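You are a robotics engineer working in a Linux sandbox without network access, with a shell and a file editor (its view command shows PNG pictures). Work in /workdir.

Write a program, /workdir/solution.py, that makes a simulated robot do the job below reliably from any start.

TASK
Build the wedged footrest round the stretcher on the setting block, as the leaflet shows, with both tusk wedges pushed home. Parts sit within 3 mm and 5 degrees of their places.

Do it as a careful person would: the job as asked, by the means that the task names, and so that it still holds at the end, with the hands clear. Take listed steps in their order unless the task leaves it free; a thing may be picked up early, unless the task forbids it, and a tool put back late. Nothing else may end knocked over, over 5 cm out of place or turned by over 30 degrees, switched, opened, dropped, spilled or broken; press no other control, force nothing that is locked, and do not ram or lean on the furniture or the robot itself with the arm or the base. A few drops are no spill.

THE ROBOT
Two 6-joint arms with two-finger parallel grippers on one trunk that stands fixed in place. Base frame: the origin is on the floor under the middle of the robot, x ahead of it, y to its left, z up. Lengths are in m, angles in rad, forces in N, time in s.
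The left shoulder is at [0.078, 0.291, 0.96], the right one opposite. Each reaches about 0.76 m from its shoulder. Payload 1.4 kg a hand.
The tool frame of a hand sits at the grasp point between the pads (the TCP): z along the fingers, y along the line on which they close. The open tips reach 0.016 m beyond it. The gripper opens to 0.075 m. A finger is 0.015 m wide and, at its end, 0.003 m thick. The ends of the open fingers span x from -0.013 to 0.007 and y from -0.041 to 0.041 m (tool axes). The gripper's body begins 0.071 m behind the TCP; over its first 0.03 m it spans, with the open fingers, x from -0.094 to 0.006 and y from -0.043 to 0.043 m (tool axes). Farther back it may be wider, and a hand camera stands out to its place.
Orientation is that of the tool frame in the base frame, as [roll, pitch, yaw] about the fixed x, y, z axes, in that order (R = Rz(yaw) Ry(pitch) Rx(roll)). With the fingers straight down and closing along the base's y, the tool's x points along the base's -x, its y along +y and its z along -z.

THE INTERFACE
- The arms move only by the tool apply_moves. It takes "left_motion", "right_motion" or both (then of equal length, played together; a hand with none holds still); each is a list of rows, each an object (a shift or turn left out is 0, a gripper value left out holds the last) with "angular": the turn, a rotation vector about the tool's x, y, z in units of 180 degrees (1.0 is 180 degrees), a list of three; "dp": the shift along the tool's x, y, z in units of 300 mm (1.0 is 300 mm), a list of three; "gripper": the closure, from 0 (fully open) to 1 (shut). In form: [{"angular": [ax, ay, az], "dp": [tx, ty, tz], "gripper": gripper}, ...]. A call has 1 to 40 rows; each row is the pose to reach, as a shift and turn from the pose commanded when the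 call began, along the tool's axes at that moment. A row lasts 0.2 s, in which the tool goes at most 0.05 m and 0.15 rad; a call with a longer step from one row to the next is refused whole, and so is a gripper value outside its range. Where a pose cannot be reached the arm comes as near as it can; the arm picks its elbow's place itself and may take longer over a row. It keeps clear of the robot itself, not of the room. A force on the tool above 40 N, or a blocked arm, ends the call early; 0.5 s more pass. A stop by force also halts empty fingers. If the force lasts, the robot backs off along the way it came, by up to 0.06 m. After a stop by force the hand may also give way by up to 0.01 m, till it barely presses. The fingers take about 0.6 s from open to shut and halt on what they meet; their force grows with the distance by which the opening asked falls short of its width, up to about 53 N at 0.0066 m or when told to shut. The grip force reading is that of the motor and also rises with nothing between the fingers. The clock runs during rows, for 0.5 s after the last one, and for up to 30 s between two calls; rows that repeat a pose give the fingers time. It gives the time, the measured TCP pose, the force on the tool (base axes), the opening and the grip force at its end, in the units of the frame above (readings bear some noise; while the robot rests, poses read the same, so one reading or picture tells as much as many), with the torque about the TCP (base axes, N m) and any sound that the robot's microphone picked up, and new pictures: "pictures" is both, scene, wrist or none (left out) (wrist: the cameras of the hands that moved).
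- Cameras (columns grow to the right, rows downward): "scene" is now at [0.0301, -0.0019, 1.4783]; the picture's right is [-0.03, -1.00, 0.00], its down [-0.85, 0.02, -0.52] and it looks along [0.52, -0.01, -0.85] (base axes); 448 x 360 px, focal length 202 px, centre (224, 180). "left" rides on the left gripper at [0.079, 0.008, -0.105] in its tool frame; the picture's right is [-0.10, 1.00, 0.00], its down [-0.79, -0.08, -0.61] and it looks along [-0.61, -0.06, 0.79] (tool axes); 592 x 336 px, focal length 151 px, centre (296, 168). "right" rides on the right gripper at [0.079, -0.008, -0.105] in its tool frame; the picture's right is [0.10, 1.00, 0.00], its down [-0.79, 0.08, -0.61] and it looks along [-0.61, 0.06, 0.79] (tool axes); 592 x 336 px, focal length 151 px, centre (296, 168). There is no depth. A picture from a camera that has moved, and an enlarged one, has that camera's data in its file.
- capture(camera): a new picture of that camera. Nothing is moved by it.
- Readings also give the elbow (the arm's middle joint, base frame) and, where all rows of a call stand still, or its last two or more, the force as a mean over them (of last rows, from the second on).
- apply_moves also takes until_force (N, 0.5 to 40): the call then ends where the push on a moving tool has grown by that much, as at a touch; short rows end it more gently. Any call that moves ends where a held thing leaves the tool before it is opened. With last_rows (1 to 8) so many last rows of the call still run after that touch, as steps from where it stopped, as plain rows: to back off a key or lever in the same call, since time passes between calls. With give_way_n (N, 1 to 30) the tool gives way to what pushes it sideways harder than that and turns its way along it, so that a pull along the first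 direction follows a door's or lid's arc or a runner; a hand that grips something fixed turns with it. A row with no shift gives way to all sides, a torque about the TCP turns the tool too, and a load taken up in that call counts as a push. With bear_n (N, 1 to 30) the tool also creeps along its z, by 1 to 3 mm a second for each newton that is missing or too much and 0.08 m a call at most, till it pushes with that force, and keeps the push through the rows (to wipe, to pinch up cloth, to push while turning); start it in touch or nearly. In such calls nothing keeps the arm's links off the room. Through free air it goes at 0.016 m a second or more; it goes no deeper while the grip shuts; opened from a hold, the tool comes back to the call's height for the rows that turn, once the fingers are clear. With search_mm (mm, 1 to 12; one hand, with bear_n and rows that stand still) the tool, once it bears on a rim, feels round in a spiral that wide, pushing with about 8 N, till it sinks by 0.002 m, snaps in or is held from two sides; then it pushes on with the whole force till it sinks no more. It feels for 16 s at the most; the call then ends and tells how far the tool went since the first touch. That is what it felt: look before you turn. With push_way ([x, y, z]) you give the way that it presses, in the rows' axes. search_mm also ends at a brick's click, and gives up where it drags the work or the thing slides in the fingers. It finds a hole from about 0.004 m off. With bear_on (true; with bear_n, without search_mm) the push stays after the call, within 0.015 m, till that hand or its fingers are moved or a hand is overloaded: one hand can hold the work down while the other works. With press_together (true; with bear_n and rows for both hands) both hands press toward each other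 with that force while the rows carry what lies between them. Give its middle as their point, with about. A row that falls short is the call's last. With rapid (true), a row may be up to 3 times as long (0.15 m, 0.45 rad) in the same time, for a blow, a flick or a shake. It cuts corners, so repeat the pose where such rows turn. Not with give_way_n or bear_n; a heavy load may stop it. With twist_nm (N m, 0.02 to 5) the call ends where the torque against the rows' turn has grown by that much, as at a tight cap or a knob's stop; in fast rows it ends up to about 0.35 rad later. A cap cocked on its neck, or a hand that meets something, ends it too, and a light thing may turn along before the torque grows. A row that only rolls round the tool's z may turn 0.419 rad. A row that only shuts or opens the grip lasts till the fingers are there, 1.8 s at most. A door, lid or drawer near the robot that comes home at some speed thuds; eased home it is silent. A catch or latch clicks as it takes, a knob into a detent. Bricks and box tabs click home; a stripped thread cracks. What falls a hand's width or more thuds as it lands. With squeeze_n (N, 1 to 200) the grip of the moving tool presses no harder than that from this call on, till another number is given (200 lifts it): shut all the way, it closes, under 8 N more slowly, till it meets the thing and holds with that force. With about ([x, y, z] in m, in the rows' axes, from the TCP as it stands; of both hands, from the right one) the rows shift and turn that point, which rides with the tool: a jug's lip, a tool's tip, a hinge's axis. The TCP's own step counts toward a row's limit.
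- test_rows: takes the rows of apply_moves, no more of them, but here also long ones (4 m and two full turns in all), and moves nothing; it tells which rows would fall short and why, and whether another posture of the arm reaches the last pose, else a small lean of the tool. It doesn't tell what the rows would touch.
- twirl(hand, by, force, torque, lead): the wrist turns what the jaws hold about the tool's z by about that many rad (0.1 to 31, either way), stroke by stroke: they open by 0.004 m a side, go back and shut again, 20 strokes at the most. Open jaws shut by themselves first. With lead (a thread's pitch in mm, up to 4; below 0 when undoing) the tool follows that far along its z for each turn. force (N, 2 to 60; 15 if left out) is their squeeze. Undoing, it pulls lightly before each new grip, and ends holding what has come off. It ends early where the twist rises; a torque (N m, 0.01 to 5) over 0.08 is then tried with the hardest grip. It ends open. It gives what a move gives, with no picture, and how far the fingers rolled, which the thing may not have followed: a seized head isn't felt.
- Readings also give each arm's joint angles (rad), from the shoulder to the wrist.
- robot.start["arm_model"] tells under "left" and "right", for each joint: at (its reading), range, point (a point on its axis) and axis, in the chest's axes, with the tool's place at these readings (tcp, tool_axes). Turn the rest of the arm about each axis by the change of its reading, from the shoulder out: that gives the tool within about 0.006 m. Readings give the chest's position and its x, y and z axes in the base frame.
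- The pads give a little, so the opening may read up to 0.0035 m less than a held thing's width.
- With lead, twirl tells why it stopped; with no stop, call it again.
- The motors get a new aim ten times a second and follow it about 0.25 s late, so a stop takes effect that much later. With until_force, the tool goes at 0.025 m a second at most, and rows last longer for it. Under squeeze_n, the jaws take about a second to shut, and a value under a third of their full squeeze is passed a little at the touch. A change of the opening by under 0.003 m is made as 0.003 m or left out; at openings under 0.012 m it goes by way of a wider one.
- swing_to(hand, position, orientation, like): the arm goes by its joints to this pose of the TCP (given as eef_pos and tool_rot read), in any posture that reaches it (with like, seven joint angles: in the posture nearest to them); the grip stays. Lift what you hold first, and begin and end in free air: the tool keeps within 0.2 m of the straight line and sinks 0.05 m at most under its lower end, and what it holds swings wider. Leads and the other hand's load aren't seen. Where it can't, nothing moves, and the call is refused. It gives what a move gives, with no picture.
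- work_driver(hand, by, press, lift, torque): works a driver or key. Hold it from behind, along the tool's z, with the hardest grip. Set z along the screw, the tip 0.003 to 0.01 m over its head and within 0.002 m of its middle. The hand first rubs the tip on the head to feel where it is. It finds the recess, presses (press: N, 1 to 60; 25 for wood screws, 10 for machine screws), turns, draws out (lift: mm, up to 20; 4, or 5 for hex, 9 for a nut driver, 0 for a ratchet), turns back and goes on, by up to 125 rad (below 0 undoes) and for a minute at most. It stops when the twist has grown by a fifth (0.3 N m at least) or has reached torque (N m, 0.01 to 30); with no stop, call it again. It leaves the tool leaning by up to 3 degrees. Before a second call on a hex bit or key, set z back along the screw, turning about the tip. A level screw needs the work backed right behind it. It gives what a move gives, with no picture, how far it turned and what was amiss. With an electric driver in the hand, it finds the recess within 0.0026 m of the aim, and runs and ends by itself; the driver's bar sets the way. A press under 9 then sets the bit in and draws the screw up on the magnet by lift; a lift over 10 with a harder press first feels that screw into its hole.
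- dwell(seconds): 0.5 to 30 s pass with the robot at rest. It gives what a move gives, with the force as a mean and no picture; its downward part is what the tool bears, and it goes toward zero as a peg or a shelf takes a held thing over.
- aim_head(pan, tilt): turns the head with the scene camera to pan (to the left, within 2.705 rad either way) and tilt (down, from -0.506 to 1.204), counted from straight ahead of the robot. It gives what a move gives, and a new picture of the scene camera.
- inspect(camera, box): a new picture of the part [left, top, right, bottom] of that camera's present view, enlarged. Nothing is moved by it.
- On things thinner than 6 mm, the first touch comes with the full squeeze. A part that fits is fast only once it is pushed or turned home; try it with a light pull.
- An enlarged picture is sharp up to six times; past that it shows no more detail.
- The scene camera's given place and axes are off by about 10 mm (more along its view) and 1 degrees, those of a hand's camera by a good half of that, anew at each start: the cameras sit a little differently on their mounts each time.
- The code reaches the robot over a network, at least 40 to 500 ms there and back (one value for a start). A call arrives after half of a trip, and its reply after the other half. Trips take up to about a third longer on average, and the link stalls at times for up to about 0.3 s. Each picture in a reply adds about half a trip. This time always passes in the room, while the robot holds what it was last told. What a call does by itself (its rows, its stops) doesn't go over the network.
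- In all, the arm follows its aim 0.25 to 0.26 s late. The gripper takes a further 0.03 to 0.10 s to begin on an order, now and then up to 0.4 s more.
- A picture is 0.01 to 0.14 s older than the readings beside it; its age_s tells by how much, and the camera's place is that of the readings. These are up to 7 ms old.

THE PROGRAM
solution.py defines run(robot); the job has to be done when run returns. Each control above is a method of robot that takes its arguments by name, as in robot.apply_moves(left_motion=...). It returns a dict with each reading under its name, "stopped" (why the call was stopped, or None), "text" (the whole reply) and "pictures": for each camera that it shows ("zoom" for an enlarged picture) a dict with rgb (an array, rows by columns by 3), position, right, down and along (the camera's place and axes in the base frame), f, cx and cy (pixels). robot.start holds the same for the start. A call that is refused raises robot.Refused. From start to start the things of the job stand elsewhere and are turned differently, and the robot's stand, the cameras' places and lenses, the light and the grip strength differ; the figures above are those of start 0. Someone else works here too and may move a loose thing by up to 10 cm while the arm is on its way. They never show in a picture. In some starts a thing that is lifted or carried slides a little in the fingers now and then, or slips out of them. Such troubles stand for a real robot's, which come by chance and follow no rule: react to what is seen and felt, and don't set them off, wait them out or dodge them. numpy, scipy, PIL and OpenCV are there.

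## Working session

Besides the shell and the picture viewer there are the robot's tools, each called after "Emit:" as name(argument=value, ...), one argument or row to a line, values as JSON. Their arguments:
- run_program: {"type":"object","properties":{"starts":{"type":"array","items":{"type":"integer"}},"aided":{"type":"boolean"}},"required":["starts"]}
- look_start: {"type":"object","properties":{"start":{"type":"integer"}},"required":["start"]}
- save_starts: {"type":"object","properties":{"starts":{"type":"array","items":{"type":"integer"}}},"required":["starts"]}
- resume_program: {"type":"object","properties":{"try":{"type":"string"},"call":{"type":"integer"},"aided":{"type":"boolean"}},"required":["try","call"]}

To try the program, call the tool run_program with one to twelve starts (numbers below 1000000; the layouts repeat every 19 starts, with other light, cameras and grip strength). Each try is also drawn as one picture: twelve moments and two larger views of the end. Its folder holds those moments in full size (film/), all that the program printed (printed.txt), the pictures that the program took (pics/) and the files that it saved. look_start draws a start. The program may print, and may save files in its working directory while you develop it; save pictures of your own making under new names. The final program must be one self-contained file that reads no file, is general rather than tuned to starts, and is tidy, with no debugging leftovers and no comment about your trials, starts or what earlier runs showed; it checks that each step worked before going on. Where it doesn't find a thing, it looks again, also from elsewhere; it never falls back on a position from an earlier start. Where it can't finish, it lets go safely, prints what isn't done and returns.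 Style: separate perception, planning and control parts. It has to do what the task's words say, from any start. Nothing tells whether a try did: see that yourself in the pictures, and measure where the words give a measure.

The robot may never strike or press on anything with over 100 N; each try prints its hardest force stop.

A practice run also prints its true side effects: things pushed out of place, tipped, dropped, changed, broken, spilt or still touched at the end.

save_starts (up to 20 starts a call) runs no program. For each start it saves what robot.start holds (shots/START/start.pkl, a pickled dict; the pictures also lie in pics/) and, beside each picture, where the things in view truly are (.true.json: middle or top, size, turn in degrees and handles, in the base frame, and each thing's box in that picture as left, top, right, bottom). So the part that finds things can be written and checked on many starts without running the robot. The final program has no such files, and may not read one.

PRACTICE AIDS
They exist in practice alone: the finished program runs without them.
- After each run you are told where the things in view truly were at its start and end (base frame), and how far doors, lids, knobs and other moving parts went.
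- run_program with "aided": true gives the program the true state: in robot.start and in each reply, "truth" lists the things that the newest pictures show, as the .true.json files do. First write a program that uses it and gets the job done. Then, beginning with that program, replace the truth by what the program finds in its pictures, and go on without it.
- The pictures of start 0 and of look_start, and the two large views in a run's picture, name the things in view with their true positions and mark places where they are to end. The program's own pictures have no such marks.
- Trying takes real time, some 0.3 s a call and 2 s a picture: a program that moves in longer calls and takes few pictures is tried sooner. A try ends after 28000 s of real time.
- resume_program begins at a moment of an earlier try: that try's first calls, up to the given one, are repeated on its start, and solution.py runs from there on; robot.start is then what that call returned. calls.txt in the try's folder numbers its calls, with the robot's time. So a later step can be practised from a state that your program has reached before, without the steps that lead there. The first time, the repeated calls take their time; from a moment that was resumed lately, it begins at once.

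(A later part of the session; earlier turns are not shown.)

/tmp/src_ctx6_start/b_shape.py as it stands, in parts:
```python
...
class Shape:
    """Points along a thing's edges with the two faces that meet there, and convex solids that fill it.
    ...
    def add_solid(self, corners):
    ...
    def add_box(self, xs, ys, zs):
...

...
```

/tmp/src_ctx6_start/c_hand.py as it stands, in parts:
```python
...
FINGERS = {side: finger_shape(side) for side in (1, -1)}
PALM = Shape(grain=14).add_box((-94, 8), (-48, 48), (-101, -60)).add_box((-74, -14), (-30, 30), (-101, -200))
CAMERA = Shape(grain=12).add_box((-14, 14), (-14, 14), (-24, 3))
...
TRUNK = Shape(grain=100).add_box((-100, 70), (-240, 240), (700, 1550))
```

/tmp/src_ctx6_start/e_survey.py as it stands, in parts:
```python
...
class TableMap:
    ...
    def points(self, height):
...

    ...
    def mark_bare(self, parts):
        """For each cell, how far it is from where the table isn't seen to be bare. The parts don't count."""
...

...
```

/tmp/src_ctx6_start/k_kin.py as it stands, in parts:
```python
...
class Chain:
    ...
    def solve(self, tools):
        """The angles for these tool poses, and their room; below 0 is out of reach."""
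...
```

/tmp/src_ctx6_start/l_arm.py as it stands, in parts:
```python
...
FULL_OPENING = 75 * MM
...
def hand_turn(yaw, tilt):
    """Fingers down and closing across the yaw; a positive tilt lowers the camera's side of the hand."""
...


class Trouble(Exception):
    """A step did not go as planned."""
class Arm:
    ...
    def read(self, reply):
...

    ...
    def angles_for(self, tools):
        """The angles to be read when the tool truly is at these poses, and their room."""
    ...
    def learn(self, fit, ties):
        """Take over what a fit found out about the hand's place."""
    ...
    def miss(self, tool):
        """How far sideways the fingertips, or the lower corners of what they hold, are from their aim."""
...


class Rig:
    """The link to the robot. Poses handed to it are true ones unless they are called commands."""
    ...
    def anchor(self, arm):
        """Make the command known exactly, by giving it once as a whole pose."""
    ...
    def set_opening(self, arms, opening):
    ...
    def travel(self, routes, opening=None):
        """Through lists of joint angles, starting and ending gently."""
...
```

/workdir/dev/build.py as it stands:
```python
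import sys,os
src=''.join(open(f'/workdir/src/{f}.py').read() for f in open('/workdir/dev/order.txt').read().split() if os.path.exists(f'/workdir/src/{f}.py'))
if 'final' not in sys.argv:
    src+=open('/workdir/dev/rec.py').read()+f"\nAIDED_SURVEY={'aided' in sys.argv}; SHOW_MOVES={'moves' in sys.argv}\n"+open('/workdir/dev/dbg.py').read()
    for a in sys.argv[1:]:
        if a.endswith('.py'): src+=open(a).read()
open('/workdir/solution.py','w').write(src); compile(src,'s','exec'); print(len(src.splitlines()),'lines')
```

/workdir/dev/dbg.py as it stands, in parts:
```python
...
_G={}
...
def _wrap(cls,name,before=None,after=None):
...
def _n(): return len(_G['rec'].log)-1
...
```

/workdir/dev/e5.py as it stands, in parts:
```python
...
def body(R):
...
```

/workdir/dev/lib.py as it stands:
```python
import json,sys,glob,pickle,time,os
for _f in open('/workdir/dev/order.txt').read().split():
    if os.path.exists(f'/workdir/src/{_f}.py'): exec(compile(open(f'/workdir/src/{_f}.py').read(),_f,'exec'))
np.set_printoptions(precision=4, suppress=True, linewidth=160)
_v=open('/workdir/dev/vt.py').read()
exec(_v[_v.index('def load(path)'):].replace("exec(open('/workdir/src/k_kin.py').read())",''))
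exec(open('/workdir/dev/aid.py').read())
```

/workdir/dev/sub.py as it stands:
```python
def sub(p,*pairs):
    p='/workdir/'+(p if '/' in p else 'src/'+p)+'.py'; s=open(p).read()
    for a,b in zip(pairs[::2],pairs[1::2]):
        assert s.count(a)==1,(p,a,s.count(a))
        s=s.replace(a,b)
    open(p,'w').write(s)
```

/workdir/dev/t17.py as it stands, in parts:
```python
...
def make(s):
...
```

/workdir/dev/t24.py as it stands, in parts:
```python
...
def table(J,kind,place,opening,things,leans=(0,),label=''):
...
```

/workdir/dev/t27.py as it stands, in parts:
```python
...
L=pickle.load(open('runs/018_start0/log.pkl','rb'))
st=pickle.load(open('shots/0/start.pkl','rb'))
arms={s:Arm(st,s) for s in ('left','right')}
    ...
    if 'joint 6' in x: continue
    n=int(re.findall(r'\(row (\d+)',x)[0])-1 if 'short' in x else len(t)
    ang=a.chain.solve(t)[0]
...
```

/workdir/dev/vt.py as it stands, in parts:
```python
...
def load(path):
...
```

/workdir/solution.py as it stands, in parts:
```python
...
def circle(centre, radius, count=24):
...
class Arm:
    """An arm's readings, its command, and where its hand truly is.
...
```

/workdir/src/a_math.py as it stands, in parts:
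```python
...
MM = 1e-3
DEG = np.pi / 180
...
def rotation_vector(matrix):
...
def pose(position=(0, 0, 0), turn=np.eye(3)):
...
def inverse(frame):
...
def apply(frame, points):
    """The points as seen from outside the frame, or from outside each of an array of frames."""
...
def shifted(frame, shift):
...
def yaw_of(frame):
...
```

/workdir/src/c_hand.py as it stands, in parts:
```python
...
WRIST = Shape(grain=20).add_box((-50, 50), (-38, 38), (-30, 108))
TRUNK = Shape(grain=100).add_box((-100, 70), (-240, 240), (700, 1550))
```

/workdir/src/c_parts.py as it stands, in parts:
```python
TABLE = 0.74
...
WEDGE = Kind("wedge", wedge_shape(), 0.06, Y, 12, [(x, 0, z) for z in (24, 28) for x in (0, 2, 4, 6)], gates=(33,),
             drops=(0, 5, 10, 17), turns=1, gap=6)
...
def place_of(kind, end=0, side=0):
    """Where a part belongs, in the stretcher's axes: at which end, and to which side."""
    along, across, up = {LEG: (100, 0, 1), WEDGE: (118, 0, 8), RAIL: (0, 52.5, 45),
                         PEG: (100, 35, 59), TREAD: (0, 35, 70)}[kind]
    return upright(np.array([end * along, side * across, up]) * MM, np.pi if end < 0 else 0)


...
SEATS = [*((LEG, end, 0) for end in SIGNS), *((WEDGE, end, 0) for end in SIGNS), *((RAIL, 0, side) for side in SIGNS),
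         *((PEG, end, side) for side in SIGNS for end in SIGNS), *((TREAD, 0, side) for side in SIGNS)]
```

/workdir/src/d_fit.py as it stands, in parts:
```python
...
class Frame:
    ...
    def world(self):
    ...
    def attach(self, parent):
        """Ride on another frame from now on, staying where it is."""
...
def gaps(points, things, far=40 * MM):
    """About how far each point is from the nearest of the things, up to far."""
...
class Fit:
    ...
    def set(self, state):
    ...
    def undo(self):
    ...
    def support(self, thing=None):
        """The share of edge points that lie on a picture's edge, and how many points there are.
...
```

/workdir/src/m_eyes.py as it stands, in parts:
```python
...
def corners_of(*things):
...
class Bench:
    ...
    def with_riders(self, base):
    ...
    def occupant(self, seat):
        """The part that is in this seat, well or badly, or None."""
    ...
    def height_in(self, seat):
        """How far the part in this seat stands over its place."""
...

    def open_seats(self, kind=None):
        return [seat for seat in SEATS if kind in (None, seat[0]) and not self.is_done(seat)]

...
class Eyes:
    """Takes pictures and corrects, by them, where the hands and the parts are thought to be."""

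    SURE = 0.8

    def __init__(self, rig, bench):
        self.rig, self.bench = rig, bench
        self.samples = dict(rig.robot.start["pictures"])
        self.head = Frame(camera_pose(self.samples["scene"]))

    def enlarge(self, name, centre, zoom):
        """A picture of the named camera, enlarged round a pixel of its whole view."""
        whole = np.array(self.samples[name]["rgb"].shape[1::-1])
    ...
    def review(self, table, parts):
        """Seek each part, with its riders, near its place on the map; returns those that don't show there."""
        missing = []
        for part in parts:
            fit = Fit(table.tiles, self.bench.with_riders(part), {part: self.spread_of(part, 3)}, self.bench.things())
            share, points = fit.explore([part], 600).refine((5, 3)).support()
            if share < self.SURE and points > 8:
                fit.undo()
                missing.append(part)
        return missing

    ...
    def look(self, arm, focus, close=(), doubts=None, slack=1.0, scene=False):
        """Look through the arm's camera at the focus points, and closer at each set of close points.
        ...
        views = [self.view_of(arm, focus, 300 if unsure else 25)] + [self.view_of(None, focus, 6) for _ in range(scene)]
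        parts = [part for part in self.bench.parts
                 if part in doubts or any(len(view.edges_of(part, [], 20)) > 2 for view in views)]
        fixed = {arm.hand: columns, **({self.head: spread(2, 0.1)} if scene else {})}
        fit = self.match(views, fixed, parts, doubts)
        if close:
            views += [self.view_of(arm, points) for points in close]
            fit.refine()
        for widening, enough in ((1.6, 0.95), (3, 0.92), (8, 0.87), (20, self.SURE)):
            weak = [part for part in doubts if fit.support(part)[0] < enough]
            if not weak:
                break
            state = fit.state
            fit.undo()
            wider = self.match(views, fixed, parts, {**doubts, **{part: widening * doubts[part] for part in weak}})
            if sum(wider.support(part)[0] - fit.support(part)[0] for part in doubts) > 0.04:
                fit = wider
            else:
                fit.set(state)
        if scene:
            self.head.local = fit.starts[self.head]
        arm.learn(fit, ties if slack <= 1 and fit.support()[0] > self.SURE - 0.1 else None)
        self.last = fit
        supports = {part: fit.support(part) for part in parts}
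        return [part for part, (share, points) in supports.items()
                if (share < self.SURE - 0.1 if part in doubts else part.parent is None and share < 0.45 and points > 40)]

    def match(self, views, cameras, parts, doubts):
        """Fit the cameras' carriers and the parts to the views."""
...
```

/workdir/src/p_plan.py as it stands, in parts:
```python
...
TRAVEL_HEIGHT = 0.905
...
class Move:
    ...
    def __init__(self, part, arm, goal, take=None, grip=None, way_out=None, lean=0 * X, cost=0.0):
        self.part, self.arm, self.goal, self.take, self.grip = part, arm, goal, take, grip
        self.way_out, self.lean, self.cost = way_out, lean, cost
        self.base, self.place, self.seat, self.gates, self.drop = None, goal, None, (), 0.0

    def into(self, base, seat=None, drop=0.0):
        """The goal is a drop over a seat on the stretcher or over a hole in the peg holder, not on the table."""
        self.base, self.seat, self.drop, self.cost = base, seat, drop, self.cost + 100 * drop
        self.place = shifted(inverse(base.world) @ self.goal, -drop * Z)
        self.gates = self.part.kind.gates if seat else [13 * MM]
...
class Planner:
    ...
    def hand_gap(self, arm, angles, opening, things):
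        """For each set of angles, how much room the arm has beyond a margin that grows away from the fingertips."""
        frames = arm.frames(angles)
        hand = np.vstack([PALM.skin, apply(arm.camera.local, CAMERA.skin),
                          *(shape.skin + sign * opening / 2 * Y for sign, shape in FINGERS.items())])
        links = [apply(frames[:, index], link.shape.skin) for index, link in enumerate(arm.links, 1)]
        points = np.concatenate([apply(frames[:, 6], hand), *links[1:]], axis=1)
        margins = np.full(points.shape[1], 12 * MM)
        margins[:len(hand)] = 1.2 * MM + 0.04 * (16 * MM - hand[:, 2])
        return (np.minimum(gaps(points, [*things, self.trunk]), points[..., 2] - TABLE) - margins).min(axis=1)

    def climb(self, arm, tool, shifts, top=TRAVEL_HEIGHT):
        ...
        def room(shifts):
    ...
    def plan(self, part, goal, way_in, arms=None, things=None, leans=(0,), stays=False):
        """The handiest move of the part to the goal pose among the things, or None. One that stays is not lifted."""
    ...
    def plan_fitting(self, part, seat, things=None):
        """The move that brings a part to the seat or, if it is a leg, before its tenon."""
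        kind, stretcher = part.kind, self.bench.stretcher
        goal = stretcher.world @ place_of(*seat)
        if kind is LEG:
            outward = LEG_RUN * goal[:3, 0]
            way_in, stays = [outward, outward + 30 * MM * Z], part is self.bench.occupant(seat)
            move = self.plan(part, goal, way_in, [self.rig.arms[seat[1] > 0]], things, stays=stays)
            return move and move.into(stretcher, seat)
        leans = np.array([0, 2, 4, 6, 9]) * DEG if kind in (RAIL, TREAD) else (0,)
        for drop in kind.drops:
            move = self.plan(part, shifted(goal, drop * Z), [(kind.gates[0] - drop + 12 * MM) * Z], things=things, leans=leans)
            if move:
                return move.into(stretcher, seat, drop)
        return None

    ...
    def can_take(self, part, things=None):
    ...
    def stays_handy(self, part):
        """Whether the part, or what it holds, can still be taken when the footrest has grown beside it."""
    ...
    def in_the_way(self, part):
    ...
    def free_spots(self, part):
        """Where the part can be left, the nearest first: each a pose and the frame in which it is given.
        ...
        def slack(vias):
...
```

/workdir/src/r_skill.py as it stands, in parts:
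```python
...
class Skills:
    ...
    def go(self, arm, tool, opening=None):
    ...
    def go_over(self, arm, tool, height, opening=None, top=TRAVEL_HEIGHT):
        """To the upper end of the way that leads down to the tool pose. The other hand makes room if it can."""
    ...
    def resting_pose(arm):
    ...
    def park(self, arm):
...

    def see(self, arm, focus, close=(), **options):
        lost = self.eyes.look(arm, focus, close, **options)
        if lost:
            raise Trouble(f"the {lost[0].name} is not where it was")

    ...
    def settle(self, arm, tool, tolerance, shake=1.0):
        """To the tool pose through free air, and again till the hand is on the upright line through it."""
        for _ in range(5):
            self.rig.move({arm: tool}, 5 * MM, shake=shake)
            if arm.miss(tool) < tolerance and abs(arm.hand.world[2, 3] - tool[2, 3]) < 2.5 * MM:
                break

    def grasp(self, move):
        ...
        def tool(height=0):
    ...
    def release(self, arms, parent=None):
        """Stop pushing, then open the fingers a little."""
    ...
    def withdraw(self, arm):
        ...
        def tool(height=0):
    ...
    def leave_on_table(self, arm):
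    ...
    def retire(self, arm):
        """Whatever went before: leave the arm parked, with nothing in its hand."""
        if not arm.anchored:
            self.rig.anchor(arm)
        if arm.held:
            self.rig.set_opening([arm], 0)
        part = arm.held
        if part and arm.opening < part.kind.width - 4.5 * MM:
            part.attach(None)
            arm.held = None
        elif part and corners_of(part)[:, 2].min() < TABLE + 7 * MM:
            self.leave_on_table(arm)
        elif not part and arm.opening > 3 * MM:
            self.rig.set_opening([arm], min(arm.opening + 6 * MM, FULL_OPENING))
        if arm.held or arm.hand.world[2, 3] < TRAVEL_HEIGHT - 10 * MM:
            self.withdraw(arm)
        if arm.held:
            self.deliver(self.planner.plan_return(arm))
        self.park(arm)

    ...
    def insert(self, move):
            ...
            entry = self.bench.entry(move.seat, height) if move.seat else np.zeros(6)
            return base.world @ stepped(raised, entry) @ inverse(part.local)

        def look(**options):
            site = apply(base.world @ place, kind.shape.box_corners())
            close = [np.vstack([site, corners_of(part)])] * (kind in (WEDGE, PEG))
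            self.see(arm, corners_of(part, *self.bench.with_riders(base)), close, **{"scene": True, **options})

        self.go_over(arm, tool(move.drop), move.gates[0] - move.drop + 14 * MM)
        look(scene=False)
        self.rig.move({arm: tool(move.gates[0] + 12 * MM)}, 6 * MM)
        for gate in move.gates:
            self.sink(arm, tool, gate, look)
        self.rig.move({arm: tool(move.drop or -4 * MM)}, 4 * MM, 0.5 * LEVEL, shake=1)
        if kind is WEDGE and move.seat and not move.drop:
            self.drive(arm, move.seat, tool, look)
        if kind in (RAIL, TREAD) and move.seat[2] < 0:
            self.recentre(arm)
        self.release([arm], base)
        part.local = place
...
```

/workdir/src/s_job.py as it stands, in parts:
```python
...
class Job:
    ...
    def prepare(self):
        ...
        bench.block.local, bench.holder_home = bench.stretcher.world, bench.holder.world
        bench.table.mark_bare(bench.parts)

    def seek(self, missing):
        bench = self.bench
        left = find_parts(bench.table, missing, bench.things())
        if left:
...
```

```bash
cd /workdir; cp -r src /tmp/src_ctx7_start; python3 - <<'E'
exec(open('dev/sub.py').read())
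sub('c_hand','TRUNK = Shape(grain=100).add_box((-100, 70), (-240, 240), (700, 1550))',
 'TRUNK = Shape(grain=100).add_box((-100, 70), (-240, 240), (700, 1550)).add_box((-100, 175), (-450, 450), (700, 875))')
sub('c_parts','WEDGE: (118, 0, 8)','WEDGE: (118, 0, 6.5)')
sub('p_plan','''        return (np.minimum(gaps(points, [*things, self.trunk]), points[..., 2] - TABLE) - margins).min(axis=1)
''','''        room = np.minimum(gaps(points, things), points[..., 2] - TABLE) - margins
        return np.minimum(room.min(axis=1), self.body_gap(arm, angles, hand[::3]))

    def body_gap(self, arm, angles, points):
        """How far points of the hand stay from the trunk and the upper arm, as the robot itself reckons it."""
        frames = arm.chain.frames(angles)
        local = apply(np.linalg.inv(frames[:, 1]) @ frames[:, 6], points)
        from_arm = np.linalg.norm(local - np.clip(local[..., 2:], 0, arm.chain.lengths[1]) * Z, axis=-1) - 55 * MM
        return np.minimum(gaps(apply(frames[:, 6], points), [self.trunk]), from_arm).min(axis=1)
''',
'''        self.base, self.place, self.seat, self.gates, self.drop = None, goal, None, (), 0.0

    def into(self, base, seat=None, drop=0.0):
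        """The goal is a drop over a seat on the stretcher or over a hole in the peg holder, not on the table."""
        self.base, self.seat, self.drop, self.cost = base, seat, drop, self.cost + 100 * drop
''','''        self.base, self.place, self.seat, self.gates, self.drop, self.aside = None, goal, None, (), 0.0, 0 * X

    def into(self, base, seat=None, drop=0.0, aside=0 * X):
        """The goal is a drop over a seat on the stretcher or over a hole in the peg holder, not on the table.

        The part comes down to its first gate so far aside.
        """
        self.base, self.seat, self.drop, self.aside, self.cost = base, seat, drop, aside, self.cost + 100 * drop
''',
'''        for drop in kind.drops:
            move = self.plan(part, shifted(goal, drop * Z), [(kind.gates[0] - drop + 12 * MM) * Z], things=things, leans=leans)
            if move:
                return move.into(stretcher, seat, drop)
''','''        aside = 11 * MM * goal[:3, 0] * (kind is WEDGE)
        for drop in kind.drops:
            above = (kind.gates[0] - drop + 12 * MM) * Z
            move = self.plan(part, shifted(goal, drop * Z), [above, above + aside], things=things, leans=leans)
            if move:
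                return move.into(stretcher, seat, drop, aside)
''')
sub('r_skill','''        self.go_over(arm, tool(move.drop), move.gates[0] - move.drop + 14 * MM)
        look(scene=False)
        self.rig.move({arm: tool(move.gates[0] + 12 * MM)}, 6 * MM)
''','''        self.go_over(arm, shifted(tool(move.drop), move.aside), move.gates[0] - move.drop + 14 * MM)
        look(scene=False)
        self.rig.move({arm: shifted(tool(move.gates[0] + 12 * MM), move.aside)}, 6 * MM)
''',
'''        for _ in range(5):
            self.rig.move({arm: tool}, 5 * MM, shake=shake)
            if arm.miss(tool) < tolerance and abs(arm.hand.world[2, 3] - tool[2, 3]) < 2.5 * MM:
                break
''','''        for attempt in range(5):
            self.rig.move({arm: tool}, 5 * MM, shake=shake)
            error = arm.hand.world[:3, 3] - tool[:3, 3]
            if arm.miss(tool) < tolerance and abs(error[2]) < 2.5 * MM:
                break
            if np.linalg.norm(error) > (12 if attempt else 25) * MM:
                raise Trouble(f"something is in the way of the {arm.side} hand")
''',
'''        if not arm.anchored:
            self.rig.anchor(arm)
        if arm.held:
            self.rig.set_opening([arm], 0)
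        part = arm.held
        if part and arm.opening < part.kind.width - 4.5 * MM:
            part.attach(None)
            arm.held = None
        elif part and corners_of(part)[:, 2].min() < TABLE + 7 * MM:
            self.leave_on_table(arm)
        elif not part and arm.opening > 3 * MM:
            self.rig.set_opening([arm], min(arm.opening + 6 * MM, FULL_OPENING))
        if arm.held or arm.hand.world[2, 3] < TRAVEL_HEIGHT - 10 * MM:
            self.withdraw(arm)
''','''        part, low = arm.held, arm.hand.world[2, 3] < TRAVEL_HEIGHT - 10 * MM
        if part:
            self.rig.set_opening([arm], 0)
        if part and arm.opening < part.kind.width - 4.5 * MM:
            part.attach(None)
            arm.held = None
        elif part and self.bench.is_engaged(part):
            self.release([arm], self.bench.stretcher)
        elif part and corners_of(part)[:, 2].min() < TABLE + 7 * MM:
            self.leave_on_table(arm)
        elif low and not part and arm.opening > 3 * MM:
            self.rig.set_opening([arm], min(arm.opening + 6 * MM, FULL_OPENING))
        if arm.held or arm.hand.world[2, 3] < TRAVEL_HEIGHT - 10 * MM:
            self.withdraw(arm)
''',
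'''    def see(self, arm, focus, close=(), **options):
''','''    def orient(self, arm):
        """Learn roughly how the arm's readings are off, by looking straight down on the parts."""
        for across, yaw, tilt in ((0.24, 0, -25), (0.16, -35, -15), (0.34, 30, -15)):
            self.go(arm, pose((0.38, arm.sign * across, 0.99), hand_turn(arm.sign * yaw * DEG, tilt * DEG)))
            if self.eyes.look(arm, corners_of(*self.bench.parts)) == [] and yaw:
                break
        self.park(arm)

    def see(self, arm, focus, close=(), **options):
''')
sub('l_arm','''            if not arm.anchored:
                self.anchor(arm)
''','''            if not arm.anchored:
                with contextlib.suppress(Trouble):
                    self.anchor(arm)
''')
sub('m_eyes','''    def open_seats(self''','''    def is_engaged(self, part):
        """Whether the part is some way down in a seat."""
        return any(self.occupant(seat) is part and self.height_in(seat) < part.kind.gates[-1] - 5 * MM for seat in SEATS)

    def open_seats(self''',
'''        for widening, enough in ((1.6, 0.95), (3, 0.92), (8, 0.87), (20, self.SURE)):
            weak = [part for part in doubts if fit.support(part)[0] < enough]
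            if not weak:
                break
            state = fit.state
            fit.undo()
            wider = self.match(views, fixed, parts, {**doubts, **{part: widening * doubts[part] for part in weak}})
            if sum(wider.support(part)[0] - fit.support(part)[0] for part in doubts) > 0.04:
                fit = wider
            else:
                fit.set(state)
        if scene:
            self.head.local = fit.starts[self.head]
        arm.learn(fit, ties if slack <= 1 and fit.support()[0] > self.SURE - 0.1 else None)
        self.last = fit
        supports = {part: fit.support(part) for part in parts}
        return [part for part, (share, points) in supports.items()
                if (share < self.SURE - 0.1 if part in doubts else part.parent is None and share < 0.45 and points > 40)]
''','''
        def weak(least):
            return [part for part in doubts if fit.support(part)[0] < least and fit.support(part)[1] >= self.FEW]

        def better(cameras, doubts, judged):
            state = fit.state
            fit.undo()
            other = self.match(views, cameras, parts, doubts)
            if sum(other.support(part)[0] - fit.support(part)[0] for part in judged) > 0.04:
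                return other
            fit.set(state)
            return fit

        if fit.support()[0] < self.SURE:
            fit = better({**fixed, arm.hand: 2.5 * columns}, doubts, [None])
            ties = ties * (2.5 if fit.unknowns[arm.hand] is not columns else 1)
            fixed = {frame: fit.unknowns[frame] for frame in fixed}
        for widening, enough in ((1.6, 0.95), (3, 0.92), (8, 0.87), (20, self.SURE)):
            if weak(enough):
                fit = better(fixed, {**doubts, **{part: widening * doubts[part] for part in weak(enough)}}, doubts)
        lost = weak(self.SURE - 0.1) + [part for part in parts if part.parent is None and part not in doubts
                                        and fit.support(part)[0] < 0.45 and fit.support(part)[1] > 40]
        self.last = fit
        if fit.support()[0] < 0.6:
            fit.undo()
            return lost or parts
        if scene:
            self.head.local = fit.starts[self.head]
        arm.learn(fit, ties if slack <= 1 and fit.unknowns[arm.hand] is columns and not lost else None)
        return lost
''','''            ties = ties * (2.5 if fit.unknowns[arm.hand] is not columns else 1)
''','',
'    SURE = 0.8\n','    SURE, FEW = 0.8, 8\n',
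'if share < self.SURE and points > 8:','if share < self.SURE and points >= self.FEW:')
sub('s_job','''        bench.table.mark_bare(bench.parts)

    def seek''','''        bench.table.mark_bare(bench.parts)
        for arm in self.rig.arms:
            self.skills.orient(arm)

    def seek''')
s=open('dev/dbg.py').read()
s=s.replace("KINDS={","""def _dump(job,*a,**k):
    b=job.bench; fr=[*b.parts,*[a.hand for a in job.rig.arms]]
    _G.setdefault('states',[]).append(dict(n=_n(),parts=[(p.local,None if p.parent is None else fr.index(p.parent)) for p in b.parts],block=b.block.local,home=b.holder_home,bare=b.table.bare.astype(np.float16),
        leaflets=[(l.local,l.shape.skin) for l in b.leaflets],head=job.eyes.head.local,
        arms=[dict(state=a.state,covariance=a.covariance,reading=a.reading,opening=a.opening,mount=a.camera.local,rest=a.rest,rest_place=a.rest_place) for a in job.rig.arms]))
    _pickle.dump(_G['states'],open('states.pkl','wb'))
_wrap(Job,'fit',_dump); _wrap(Job,'take_stock',_dump)
KINDS={""")
open('dev/dbg.py','w').write(s)
E
python3 dev/build.py moves; sed -n 36,70p dev/t17.py; timeout 550 python3 -u dev/t17.py 0 1 2 3 4 5 6 7 8 9 > /tmp/a.txt & timeout 550 python3 -u dev/t17.py 10 11 12 13 14 15 16 17 18 > /tmp/b.txt; wait; cat /tmp/a.txt /tmp/b.txt | cut -c1-260
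```

```text
2248 lines
  for s in map(int,sys.argv[1:]):
    J=make(s); b=J.bench; st=b.stretcher; t0=time.time(); out=[]
    try:
        J.clear_site(); t1=time.time()-t0
        for seat in [SEATS[1],SEATS[0]]+SEATS[2:]:
            m=J.choose(seat); t=m.part.world@m.grip; m.part.parent,m.part.local=st,m.place
            out.append(f"{seat[0].name[0]}{m.arm.side[0].upper()}{np.arctan2(-t[2,0],-t[2,2])/DEG:.0f}"+(f'/L{np.linalg.norm(m.lean)/DEG:.0f}' if m.lean.any() else '')+(f'/T{np.linalg.norm(difference(m.take,m.grip)[3:])/DEG:.0f}' if np.abs(m.take-m.grip).max()>0.01 else '')+('*' if len(m.way_out)>1 else '')+(f'/D{m.drop*1e3:.0f}' if m.drop else '')+(f'@{(m.grip@pose(PAD*Z))[0,3]*1e3:.0f},{(m.grip@pose(PAD*Z))[2,3]*1e3:.0f}' if seat[0] is WEDGE else ''))
    except Trouble as e: out.append(str(e))
    print('layout',s,' '.join(out),f'{t1:.0f}s {time.time()-t0:.0f}s')
layout 0 lL20 lR30 wR-20@2,24 wL-10@2,24 rR50/L6 rR30 pR30 pL30 pR20 pL30 tL50/L4 tL40 1s 2s
[0] >> shift wedge 
   SHIFT wedge right lean 0 [ 0.  0. 40.] [ 19.4 222.2   0. ]
layout 1 lL10 lR10 wR40@6,24 wL-0@4,24 rR40 rR20 pR20 pL10 pR10 pL10 tL20 tL10 1s 3s
[0] >> shift peg holder 
   SHIFT peg holder left lean 0 [ 0.  0. 30.] [ -6.   0. -12.]
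layout 2 lL10 lR10 wR40@6,24 wL-0@4,24 rR40 rR20 pR10 pL-0 pL10 pL-0 tL10 tL10 1s 4s
[0] >> shift rail 
   SHIFT rail right lean 18 [ 0.  0. 30.] [   0. -300.  -60.]
[0] >> shift wedge 
   SHIFT wedge right lean 0 [ 0.  0. 40.] [  30.3 -215.3  180. ]
layout 3 lL50 lR20 wR-0@4,24 wL50@4,24 rR50/L6 rR20 pR30 pR40 pR10 pR30 tR40/L4 tL50 5s 8s
[0] >> shift peg holder 
   SHIFT peg holder left lean 0 [ 0.  0. 30.] [0. 0. 4.]
layout 4 lL10 lR30 wR40@6,24 wL-0@4,24 rL50 rR40 pR30 pL20 pR20 pL10 tL40 tL20 1s 3s
layout 5 lL10 lR10 wR40@6,24 wL10/D5@6,24 rR40 rR20 pR20 pL10 pR10 pL10 tL20 tL10 1s 3s
[0] >> shift peg holder 
   SHIFT peg holder left lean 0 [ 0.  0. 30.] [-6.  0. 20.]
layout 6 lL10 lR10 wR40@6,28 wL-20@2,28 rR20 rR10 pR10 pL10 pR10 pL10 tL30 tL20 1s 3s
[0] >> shift leg 
   SHIFT leg left lean 0 [ 0.  0. 30.] [ 0. 25. 30.]
[0] >> shift tread 
   SHIFT tread left lean 0 [-7. 75. 34.] [ 75. 225.  60.]
layout 7 lL10 lR20 wR40@6,24 wL-0@4,24 rR50 rR20 pR20 pL20 pR10 pL30 tL40 tL30 31s 33s
layout 8 lL10 lR10 wR40@6,24 wL-0@4,24 rR40 rR20/T12 pR20 pL20 pR10 pL10 tL40 tL30 1s 2s
[0] >> shift peg holder 
   SHIFT peg holder left lean 0 [ 0.  0. 30.] [  0.   0. -12.]
[0] >> shift wedge 
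   SHIFT wedge right lean 0 [ 0.  0. 40.] [-55.3 221.8 180. ]
layout 9 lL20 lR10 wR40@6,24 wL40@6,24 rR20 rR10 pR10 pL30 pR10 pR10 tL40 tL30 1s 4s
[0] >> shift peg holder 
   SHIFT peg holder left lean 0 [ 0.  0. 30.] [-6.  0. 20.]
layout 10 lL10 lR10 wR40@6,24 wL-0@4,24 rR40 rR10 pR20 pL20 pR10 pL-0 tL30 tL20 1s 3s
layout 11 lL10 lR20 wR40@6,24 wL10/D5@6,24 rR50 rR30 pR30 pL20 pR20 pL10 tL40 tL20 1s 3s
layout 12 lL40 lR20 wR40@6,24 wL-20@2,24 rR50/L6 rL40 pR30 pL30 pR20 pL20 tL50/L4 tL40 3s 5s
[0] >> shift peg holder 
   SHIFT peg holder left lean 0 [ 0.  0. 30.] [  0.   0. -12.]
layout 13 lL10 lR20 wR40@6,24 wL10/D5@6,24 rR50 rR30 pR30 pL20 pR20 pL20 tL40 tL20 1s 3s
layout 14 lL30 lR20 wR40@6,24 wL-10@2,24 rR50/L6 rR40 pR30 pL40 pR20 pL30 tR50/L2 tL40 5s 9s
layout 15 lL10 lR10 wR-10@2,24 wL-10@2,24 rR30 rR10 pR10 pL20 pR10 pR20 tL40 tL20 1s 2s
[0] >> shift leg 
   SHIFT leg right lean 0 [ 0.  0. 30.] [  0. -25. -15.]
[0] >> shift rail 
   SHIFT rail right lean 0 [ 34. -49.  34.] [ 175.    0. -120.]
[0] >> shift wedge 
   SHIFT wedge right lean 0 [ 0.  0. 40.] [-19.9 227.7 180. ]
layout 16 lL20 lR10 wR40@6,24 wL40@6,24 rR20 rR20 pR10 pL30 pR10 pL20 tR40 tL30 57s 60s
layout 17 lL20 lR40 wR50@4,24 wL-0@4,24 rL50/L6/T18 rR50 pL40 pL30 pL30 pL10 tL50/L2 tL30 1s 3s
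[0] >> shift peg holder 
[0] >> shift wedge 
[0] >> shift peg holder 
layout 18 lL10 lR10 wR40@6,28 there is no way to bring a wedge to its place 2s 5s
```

```bash
cd /workdir; python3 dev/t16.py | head -22; cat > /tmp/d18.py <<'E'
exec(open('/workdir/dev/t17.py').read().split("if __name__")[0])
J=make(18); b=J.bench; P=J.planner; st=b.stretcher
print([(p.name,np.round(p.world[:3,3]*1e3),round(yaw_of(p.world)/DEG)) for p in b.parts])
print('handy',P.stays_handy(b.holder),P.in_the_way(b.holder))
for r in b.with_riders(b.holder)[1:]: print(r.name,np.round(r.world[:3,3]*1e3),P.can_take(r))
print(len(P.free_spots(b.holder)))
E
python3 /tmp/d18.py
```

```text
0 S (551,0,-90) L (512,180,-86) (600,-232,-74) R (507,-302,4) (499,-423,148) T (503,277,-5) (491,414,-4) H (412,-80,-81) W (395,27,-81) (430,-194,-81)
1 S (451,50,-90) L (429,239,-106) (473,-190,-69) R (359,-359,162) (344,-264,8) T (410,337,-3) (375,437,8) H (329,-63,-95) W (338,46,-95) (320,-177,-95)
2 S (401,100,-90) L (296,305,-84) (448,-79,-99) R (343,-167,8) (477,-232,-1) T (315,370,-1) (399,516,4) H (298,92,-78) W (276,199,-78) (321,-20,-78)
3 S (551,-150,-90) L (567,29,-94) (563,-381,-80) R (389,-435,59) (609,-158,101) T (481,113,-5) (500,250,6) H (407,-84,-82) W (391,24,-82) (424,-198,-82)
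4 S (501,100,-90) L (439,296,-100) (605,-113,-61) R (437,-225,165) (463,-335,-173) T (421,393,-8) (437,497,179) H (382,103,-99) W (399,211,-99) (364,-10,-99)
5 S (451,50,-90) L (420,233,-88) (427,-135,-79) R (373,-253,11) (397,-389,-169) T (490,319,-5) (525,435,9) H (287,-19,-77) W (262,87,-77) (313,-131,-77)
6 S (401,-50,-90) L (387,146,-89) (406,-252,-87) R (402,-345,17) (413,-469,-177) T (338,206,2) (347,351,7) H (275,-13,-122) W (333,79,-122) (215,-111,-122)
7 S (501,0,-90) L (452,230,-98) (555,-211,-98) R (446,-275,0) (519,-409,47) T (416,344,20) (528,112,5) H  W (382,-4,-101) (338,-223,-101)
8 S (501,0,-90) L (443,186,-100) (466,-184,-91) R (418,-244,9) (626,-427,86) T (423,255,0) (414,345,-5) H (328,-52,-88) W (324,57,-88) (333,-166,-88)
9 S (451,-100,-90) L (534,109,-105) (497,-280,-98) R (378,-371,-12) (423,-528,21) T (403,190,0) (475,292,-11) H (311,-97,-64) W (262,1,-64) (362,-200,-64)
10 S (451,0,-90) L (445,198,-90) (496,-204,-94) R (349,-309,-9) (527,-419,160) T (377,279,-2) (443,405,-11) H (334,25,-118) W (384,122,-118) (281,-77,-118)
11 S (501,50,-90) L (371,199,-88) (410,-175,-62) R (514,-402,20) (409,-276,175) T (467,332,-10) (515,433,179) H (383,37,-91) W (385,146,-91) (381,-78,-91)
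12 S (551,0,-90) L (654,176,-86) (555,-235,-52) R (465,-28,-91) (479,-382,-153) T (491,293,0) (563,370,0) H (383,65,-93) W (389,174,-93) (377,-49,-93)
13 S (501,50,-90) L (423,247,-76) (555,-164,-74) R (415,-243,-8) (495,-322,180) T (446,322,0) (453,441,-9) H (372,35,-70) W (335,138,-70) (412,-73,-70)
14 S (551,-50,-90) L (599,147,-84) (508,-287,-57) R (454,12,95) (509,-391,1) T (449,229,3) (484,320,-5) H (345,-44,-91) W (348,65,-91) (342,-159,-91)
15 S (451,-50,-90) L (519,177,-89) (464,-257,-84) R (350,-447,-18) (431,-331,-12) T (381,265,-175) (436,366,-5) H (330,-102,-91) W (332,7,-91) (328,-217,-91)
16 S (451,-100,-90) L (453,77,-96) (338,-304,-73) R (474,-415,-2) (406,-225,12) T (377,181,-2) (378,268,-2) H (331,-9,-85) W (322,99,-85) (341,-124,-85)
17 S (551,100,-90) L (553,275,-85) (618,-77,-98) R (536,-221,180) (500,-364,11) T (532,389,15) (505,529,-5) H (354,167,-94) W (361,276,-94) (347,52,-94)
18 S (401,0,-90) L (513,176,-95) (466,-206,-54) R (381,-307,6) (329,-365,176) T (398,266,3) (322,363,175) H (221,-117,-87) W (216,-8,-87) (227,-232,-87)
[('stretcher', array([401.,   0., 799.]), -90), ('peg holder', array([ 221., -117.,  749.]), -87), ('leg', array([513., 176., 800.]), -95), ('rail', array([ 381., -307.,  756.]), 6), ('tread', array([398., 266., 749.]), 3), ('leg', array([ 466., -206.,  800.]), -54), ('rail', array([ 329., -365.,  756.]), 176), ('tread', array([322., 363., 749.]), 175), ('peg', array([218., -51., 766.]), -87), ('peg', array([220., -95., 766.]), -87), ('peg', array([ 222., -139.,  766.]), -87), ('peg', array([ 224., -183.,  766.]), -87), ('wedge', array([215.,  -8., 777.]), -87), ('wedge', array([ 227., -231.,  777.]), -87)]
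handy False False
peg [218. -51. 766.] True
peg [220. -95. 766.] True
peg [ 222. -139.  766.] True
peg [ 224. -183.  766.] True
wedge [215.  -8. 777.] False
wedge [ 227. -231.  777.] True
4257
```

View /workdir/shots/18/pics/000_scene.png

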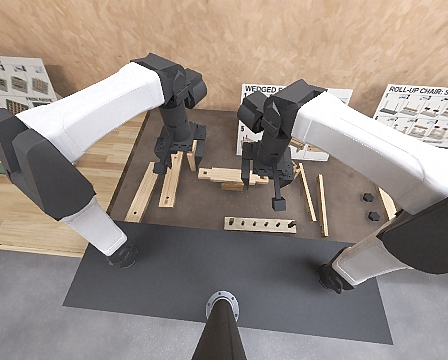

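```bash
cd /workdir; cat > dev/x4.py <<'E'

def _run(robot):
    rig=Rig(robot); out=[]; rng=np.random.default_rng(1)
    rig.travel({arm:[arm.angles_for(Skills.resting_pose(arm))[0]] for arm in rig.arms},0.024)
    while len(out)<500:
        arm=rig.arms[len(out)%2]
        y=arm.sign*rng.uniform(-0.08,0.3); x=rng.uniform(0.16,0.29); tilt=rng.uniform(-30,50)*DEG
        yaw=rng.choice([-90,90,rng.uniform(-90,90)])*DEG+rng.normal()*15*DEG
        tools=np.array([pose((x,y,z),hand_turn(yaw,tilt)) for z in np.arange(0.92,0.755,-0.005)])
        ang,room=arm.chain.solve(tools); ok=room>0.03
        if not ok[0]: continue
        n=len(ok) if ok.all() else int(np.argmin(ok))
        if n<24: continue
        P=np.vstack([PALM.skin,apply(arm.given_mount,CAMERA.skin),*(sh.skin+s*0.012*Y for s,sh in FINGERS.items())])
        if apply(tools[0],P)[:,0].min()>0.18: continue
        steps=inverse(arm.command)@tools[:n]
        rows=[{"dp":(s[:3,3]/0.3).tolist(),"angular":(rotation_vector(s[:3,:3])/np.pi).tolist()} for s in steps]
        try: t=robot.test_rows(**{arm.side+'_motion':rows})['text']
        except robot.Refused as e: t='REFUSED '+str(e)
        out.append((arm.side,tools[:n],t))
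    _pickle.dump(out,open('body.pkl','wb'))
E
python3 dev/build.py moves dev/x4.py
```

```text
2269 lines
```

Emit:
run_program(
  starts=[0],
  aided=true,
)

```text
start 0: the program ran to its end; ended at 103 s after 503 calls; force stops 0; side effects: none; picture: runs/019_start0/film.png
truly, at the start (base frame, m): leg board middle [0.512, 0.18, 0.8], turned -86.0 degrees; tusk wedge middle [0.395, 0.027, 0.777], turned -81.0 degrees; notched rail middle [0.507, -0.302, 0.756], turned 4.0 degrees; tread board middle [0.503, 0.277, 0.749], turned -5.0 degrees; leg board middle [0.6, -0.232, 0.8], turned -74.0 degrees; tusk wedge middle [0.43, -0.194, 0.777], turned -81.0 degrees; notched rail middle [0.499, -0.423, 0.756], turned 148.0 degrees; tread board middle [0.491, 0.414, 0.749], turned -4.0 degrees; walnut peg middle [0.401, -0.015, 0.766], turned -81.0 degrees; walnut peg middle [0.409, -0.059, 0.766], turned -81.0 degrees; walnut peg middle [0.416, -0.102, 0.766], turned -81.0 degrees; walnut peg middle [0.423, -0.145, 0.766], turned -81.0 degrees; star knob middle [0.446, -0.56, 0.752], turned 90.0 degrees; tenoned stretcher middle [0.551, 0.0, 0.799], turned -90.0 degrees; peg holder middle [0.412, -0.08, 0.749], turned -81.0 degrees; star knob middle [0.526, -0.56, 0.752], turned 90.0 degrees
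truly, at the end (base frame, m): leg board middle [0.512, 0.18, 0.8], turned -86.0 degrees; tusk wedge middle [0.395, 0.027, 0.777], turned -81.0 degrees; notched rail middle [0.507, -0.302, 0.756], turned 4.0 degrees; tread board middle [0.503, 0.277, 0.749], turned -5.0 degrees; leg board middle [0.6, -0.232, 0.8], turned -74.0 degrees; tusk wedge middle [0.43, -0.194, 0.777], turned -81.0 degrees; notched rail middle [0.499, -0.423, 0.756], turned 148.0 degrees; tread board middle [0.491, 0.414, 0.749], turned -4.0 degrees; walnut peg middle [0.401, -0.015, 0.766], turned -81.0 degrees; walnut peg middle [0.409, -0.059, 0.766], turned -81.0 degrees; walnut peg middle [0.416, -0.102, 0.766], turned -81.0 degrees; walnut peg middle [0.423, -0.145, 0.766], turned -81.0 degrees; star knob middle [0.446, -0.56, 0.752], turned 90.0 degrees; seat slat middle [0.499, -0.633, 0.75], turned 1.0 degrees
```

```bash
cd /workdir; python3 dev/build.py moves; cat > dev/t31.py <<'E'
import pickle,re
exec(open('/workdir/solution.py').read())
from scipy.optimize import differential_evolution
st=pickle.load(open('shots/0/start.pkl','rb')); arms={s:Arm(st,s) for s in ('left','right')}
S=[]
for run,op in (('018',0.075),('019',0.024)):
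  for s,t,x in pickle.load(open(f'runs/{run}_start0/body.pkl','rb')):
    if 'at its end' in x or 'REFUSED' in x: continue
    a=arms[s]; n=int(re.findall(r'\(row (\d+)',x)[0])-1 if 'short' in x else len(t)
    if n==0 or (run=='018' and (abs(t[0,1,3])>0.38 or t[0,2,3]>0.9)): continue
    G=[PALM.skin,apply(a.given_mount,CAMERA.skin),np.vstack([sh.skin+k*op/2*Y for k,sh in FINGERS.items()])]
    G=[g[ConvexHull(g).vertices] if i!=2 else np.vstack([ (sh.skin+k*op/2*Y)[::5] for k,sh in FINGERS.items()]) for i,g in enumerate(G)]
    S.append((run,[apply(t[:n+1],g)[...,[0,2]].astype(np.float32) for g in G],n,n<len(t),t[min(n,len(t)-1)]))
print(len(S),sum(s[3] for s in S))
im=np.full((700,1500,3),255,np.uint8)
for run,G,n,b,t in S:
    for i,g in enumerate(G):
        for row,c in ((slice(n,n+1),(0,0,255)),):
            for p in g[row].reshape(-1,2):
                if p[0]<0.25: cv2.circle(im,(int((p[0]-0.1)*3300)+500*i,int((0.95-p[1])*3300)),1,c,-1)
for run,G,n,b,t in S:
    for i,g in enumerate(G):
        for p in g[max(0,n-6):n].reshape(-1,2):
            if 0.1<p[0]<0.25: cv2.circle(im,(int((p[0]-0.1)*3300)+500*i,int((0.95-p[1])*3300)),1,(0,150,0),-1)
for i in range(3):
    for x in (0.12,0.14,0.16,0.18,0.2): cv2.line(im,(int((x-0.1)*3300)+500*i,0),(int((x-0.1)*3300)+500*i,699),(180,180,180)); cv2.putText(im,str(x),(int((x-0.1)*3300)+500*i,690),0,0.4,(0,0,0))
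for z in np.arange(0.76,0.94,0.02): cv2.line(im,(0,int((0.95-z)*3300)),(1499,int((0.95-z)*3300)),(180,180,180)); cv2.putText(im,f'{z:.2f}',(0,int((0.95-z)*3300)),0,0.4,(0,0,0))
cv2.imwrite('v/body2.png',im)
pickle.dump(S,open('/tmp/S.pkl','wb'))
E
python3 dev/t31.py
```

```text
2248 lines
539 395
```

View /workdir/v/body2.png

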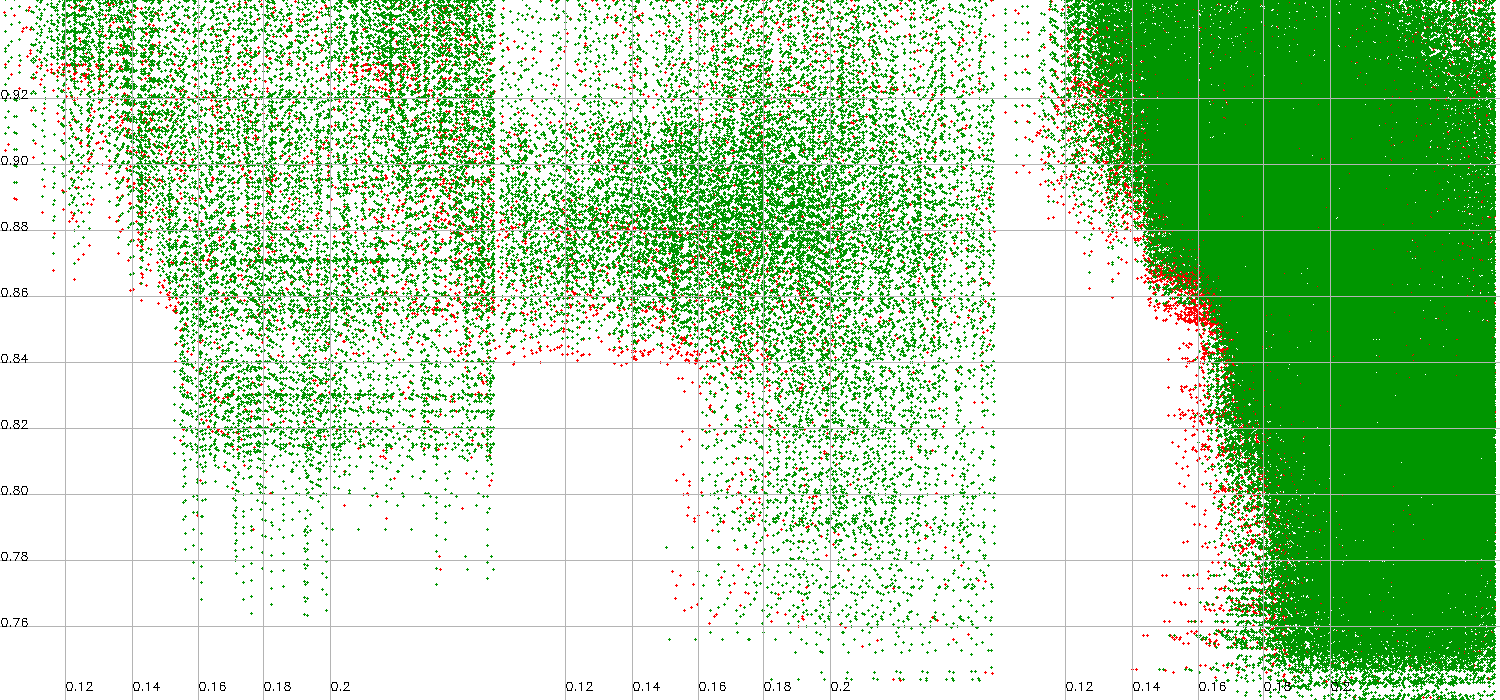

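```bash
cd /workdir; python3 - <<'E'
import pickle,numpy as np
S=pickle.load(open('/tmp/S.pkl','rb'))
def ev(x0,z0,ch,use):
    late=[];slack=[]
    for run,G,n,b,t in S:
        P=np.concatenate([G[i]+off for i,off in use],1)
        c=np.maximum(np.maximum(P[...,0]-x0,P[...,1]-z0),(P[...,0]-x0+P[...,1]-z0+ch)*.707).min(1)
        if b and c[n]>0: late.append(round(c[n]*1e3))
        if n: slack.append(min(0,c[:n].min()))
    return sorted(late)[::-1][:12],len(late),round(np.mean(slack)*1e3,1)
for use in ([(1,0),(2,0)],[(0,0),(1,0),(2,0)],[(0,np.array([.008,0])),(1,np.array([0,.015])),(2,0)]):
  for x0,z0,ch in ((.166,.87,.012),(.168,.872,.016),(.17,.875,.018)): print(len(use),x0,z0,ev(x0,z0,ch,use))
E
```

```text
2 0.166 0.87 ([70, 47, 44, 36, 33, 23, 10, 5, 5, 4, 4, 4], 59, np.float64(-4.7))
2 0.168 0.872 ([68, 45, 42, 34, 31, 21, 8, 4, 4, 3, 3, 2], 37, np.float64(-5.4))
2 0.17 0.875 ([65, 43, 40, 31, 29, 18, 6, 2, 2, 1, 0], 11, np.float64(-7.0))
3 0.166 0.87 ([70, 47, 44, 36, 33, 23, 10, 5, 5, 4, 4, 4], 53, np.float64(-5.4))
3 0.168 0.872 ([68, 45, 42, 34, 31, 21, 8, 4, 3, 3, 2, 2], 33, np.float64(-6.3))
3 0.17 0.875 ([65, 43, 40, 31, 29, 18, 6, 2, 1, 0], 10, np.float64(-8.0))
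3 0.166 0.87 ([73, 47, 44, 39, 33, 23, 12, 10, 5, 5, 4, 4], 60, np.float64(-2.2))
3 0.168 0.872 ([71, 45, 42, 37, 31, 21, 10, 8, 4, 4, 3, 3], 38, np.float64(-2.9))
3 0.17 0.875 ([69, 43, 40, 35, 29, 18, 7, 6, 2, 2, 1, 1], 13, np.float64(-4.4))
```

```bash
cd /workdir; python3 - <<'E'
exec(open('dev/sub.py').read())
sub('c_hand','TRUNK = Shape(grain=100).add_box((-100, 70), (-240, 240), (700, 1550)).add_box((-100, 175), (-450, 450), (700, 875))',
 '''TRUNK = Shape(grain=100).add_box((-100, 70), (-240, 240), (700, 1550))
TRUNK.add_solid([(x, y, z) for x, z in ((-100, 700), (172, 700), (172, 859), (154, 877), (-100, 877)) for y in (-450, 450)])''')
sub('p_plan','self.body_gap(arm, angles, hand[::3]))','self.body_gap(arm, angles, hand[len(PALM.skin)::3]))')
s=open('dev/t17.py').read()
s=s.replace("    J=make(s); b=J.bench; st=b.stretcher; t0","""    J=make(s%19); b=J.bench; st=b.stretcher
    if s>18:
        rng=np.random.default_rng(s)
        for a in J.rig.arms: a.state=a.state+0.8*rng.standard_normal(17)*Arm.STATE_SPREAD
    t0""")
open('dev/t17.py','w').write(s)
E
python3 dev/build.py moves; timeout 550 python3 -u dev/t17.py 18 37 56 75 94 113 132 > /tmp/a.txt & timeout 550 python3 -u dev/t17.py 6 25 44 63 24 43 21 40 28 47 > /tmp/b.txt; wait; cat /tmp/a.txt /tmp/b.txt | grep -v '>>' | cut -c1-260
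```

```text
2249 lines
layout 18 lL10 lR10 wR40@6,24 wL-0@4,24 rR20 rR10 pR10 pL10 pR10 pL20 tL20 tL10 1s 3s
layout 37 lL10 lR10 wR40@6,24 wL-0@4,24 rR20 rR10 pR10 pL10 pR10 pL20 tL20 tL10 1s 3s
layout 56 lL10 lR10 there is no way to bring a wedge to its place 1s 8s
layout 75 lL10 lR10 wR-10@6,28 wL-0@4,24 rR20 rR10 pR10 pL10 pR10 pL20 tL20 tL10 1s 3s
   SHIFT wedge right lean 0 [ 0.  0. 40.] [ -0.3   5.6 180. ]
layout 94 lL10 lR10 wR40@6,24 wL40@6,28 rR20 rR10 pR10 pL10 pR10 pR20 tL20 tL10 1s 4s
layout 113 lL10 lR10 wR40@6,24 there is no way to bring a wedge to its place 1s 3s
layout 132 lL10 lR10 wR40@6,24 wL-0@2,28 rR20 rR10 pR10 pL10 pR10 pL10 tL20 tL10 1s 3s
   SHIFT peg holder left lean 0 [ 0.  0. 30.] [-6.  0. 20.]
layout 6 lL10 lR10 wR40@6,28 wL-20@2,28 rR20 rR10 pR10 pL10 pR10 pL10 tL30 tL20 1s 3s
   SHIFT peg holder right lean 0 [ 0.  0. 30.] [-6.  0. 20.]
layout 25 lL10 lR10 wR40@6,28 wL-30@4,28 rR10 rR10 pR10 pL10 pR10 pL10 tL20 tL10 1s 3s
   SHIFT peg holder left lean 0 [ 0.  0. 30.] [-6.  0. 20.]
layout 44 lL10 lR10 wR40@6,24 wL-20@2,28 rR10 rR10 pR10 pL10 pR10 pL10 tL30 tL10 1s 3s
   SHIFT peg holder right lean 0 [ 0.  0. 30.] [-6.  0. 20.]
layout 63 lL10 lR10 wR40@6,24 there is no way to bring a wedge to its place 1s 4s
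layout 24 lL10 lR10 wR40@6,24 wL10/D5@6,24 rR40 rR20 pR20 pL10 pR10 pL10 tL20 tL10 1s 3s
layout 43 lL10 lR10 wR40@6,24 wL10/D5@6,24 rR40 rR20 pR20 pL10 pR10 pL10 tL30 tL10 1s 3s
   SHIFT peg holder left lean 0 [ 0.  0. 30.] [ -6.   0. -12.]
layout 21 lL10 lR10 wR40@6,24 wL-0@4,24 rL30 rR20 pR10 pL-0 pR10 pL-0 tL10 tL10 1s 4s
   SHIFT peg holder left lean 0 [ 0.  0. 30.] [ -6.   0. -12.]
layout 40 lL10 lR10 wR40@6,24 wL-0@4,24 rR40 rR20 pR10 pL-0 pR-0 pL-0 tL10 tL10 1s 4s
   SHIFT peg holder left lean 0 [ 0.  0. 30.] [  0.   0. -12.]
   SHIFT wedge right lean 0 [ 0.  0. 40.] [-55.3 221.8 180. ]
layout 28 lL20 lR10 wR40@6,24 wL40@6,24 rR20 rR10 pR10 pL20 pR10 pR10 tL40 tL30 1s 5s
   SHIFT peg holder left lean 0 [ 0.  0. 30.] [  0.   0. -12.]
layout 47 lL20 lR10 wR40@6,24 wR10/D5@6,24 rR20 rR10 pR10 pR20 pR10 pR10 tR40 tL30 1s 3s
```

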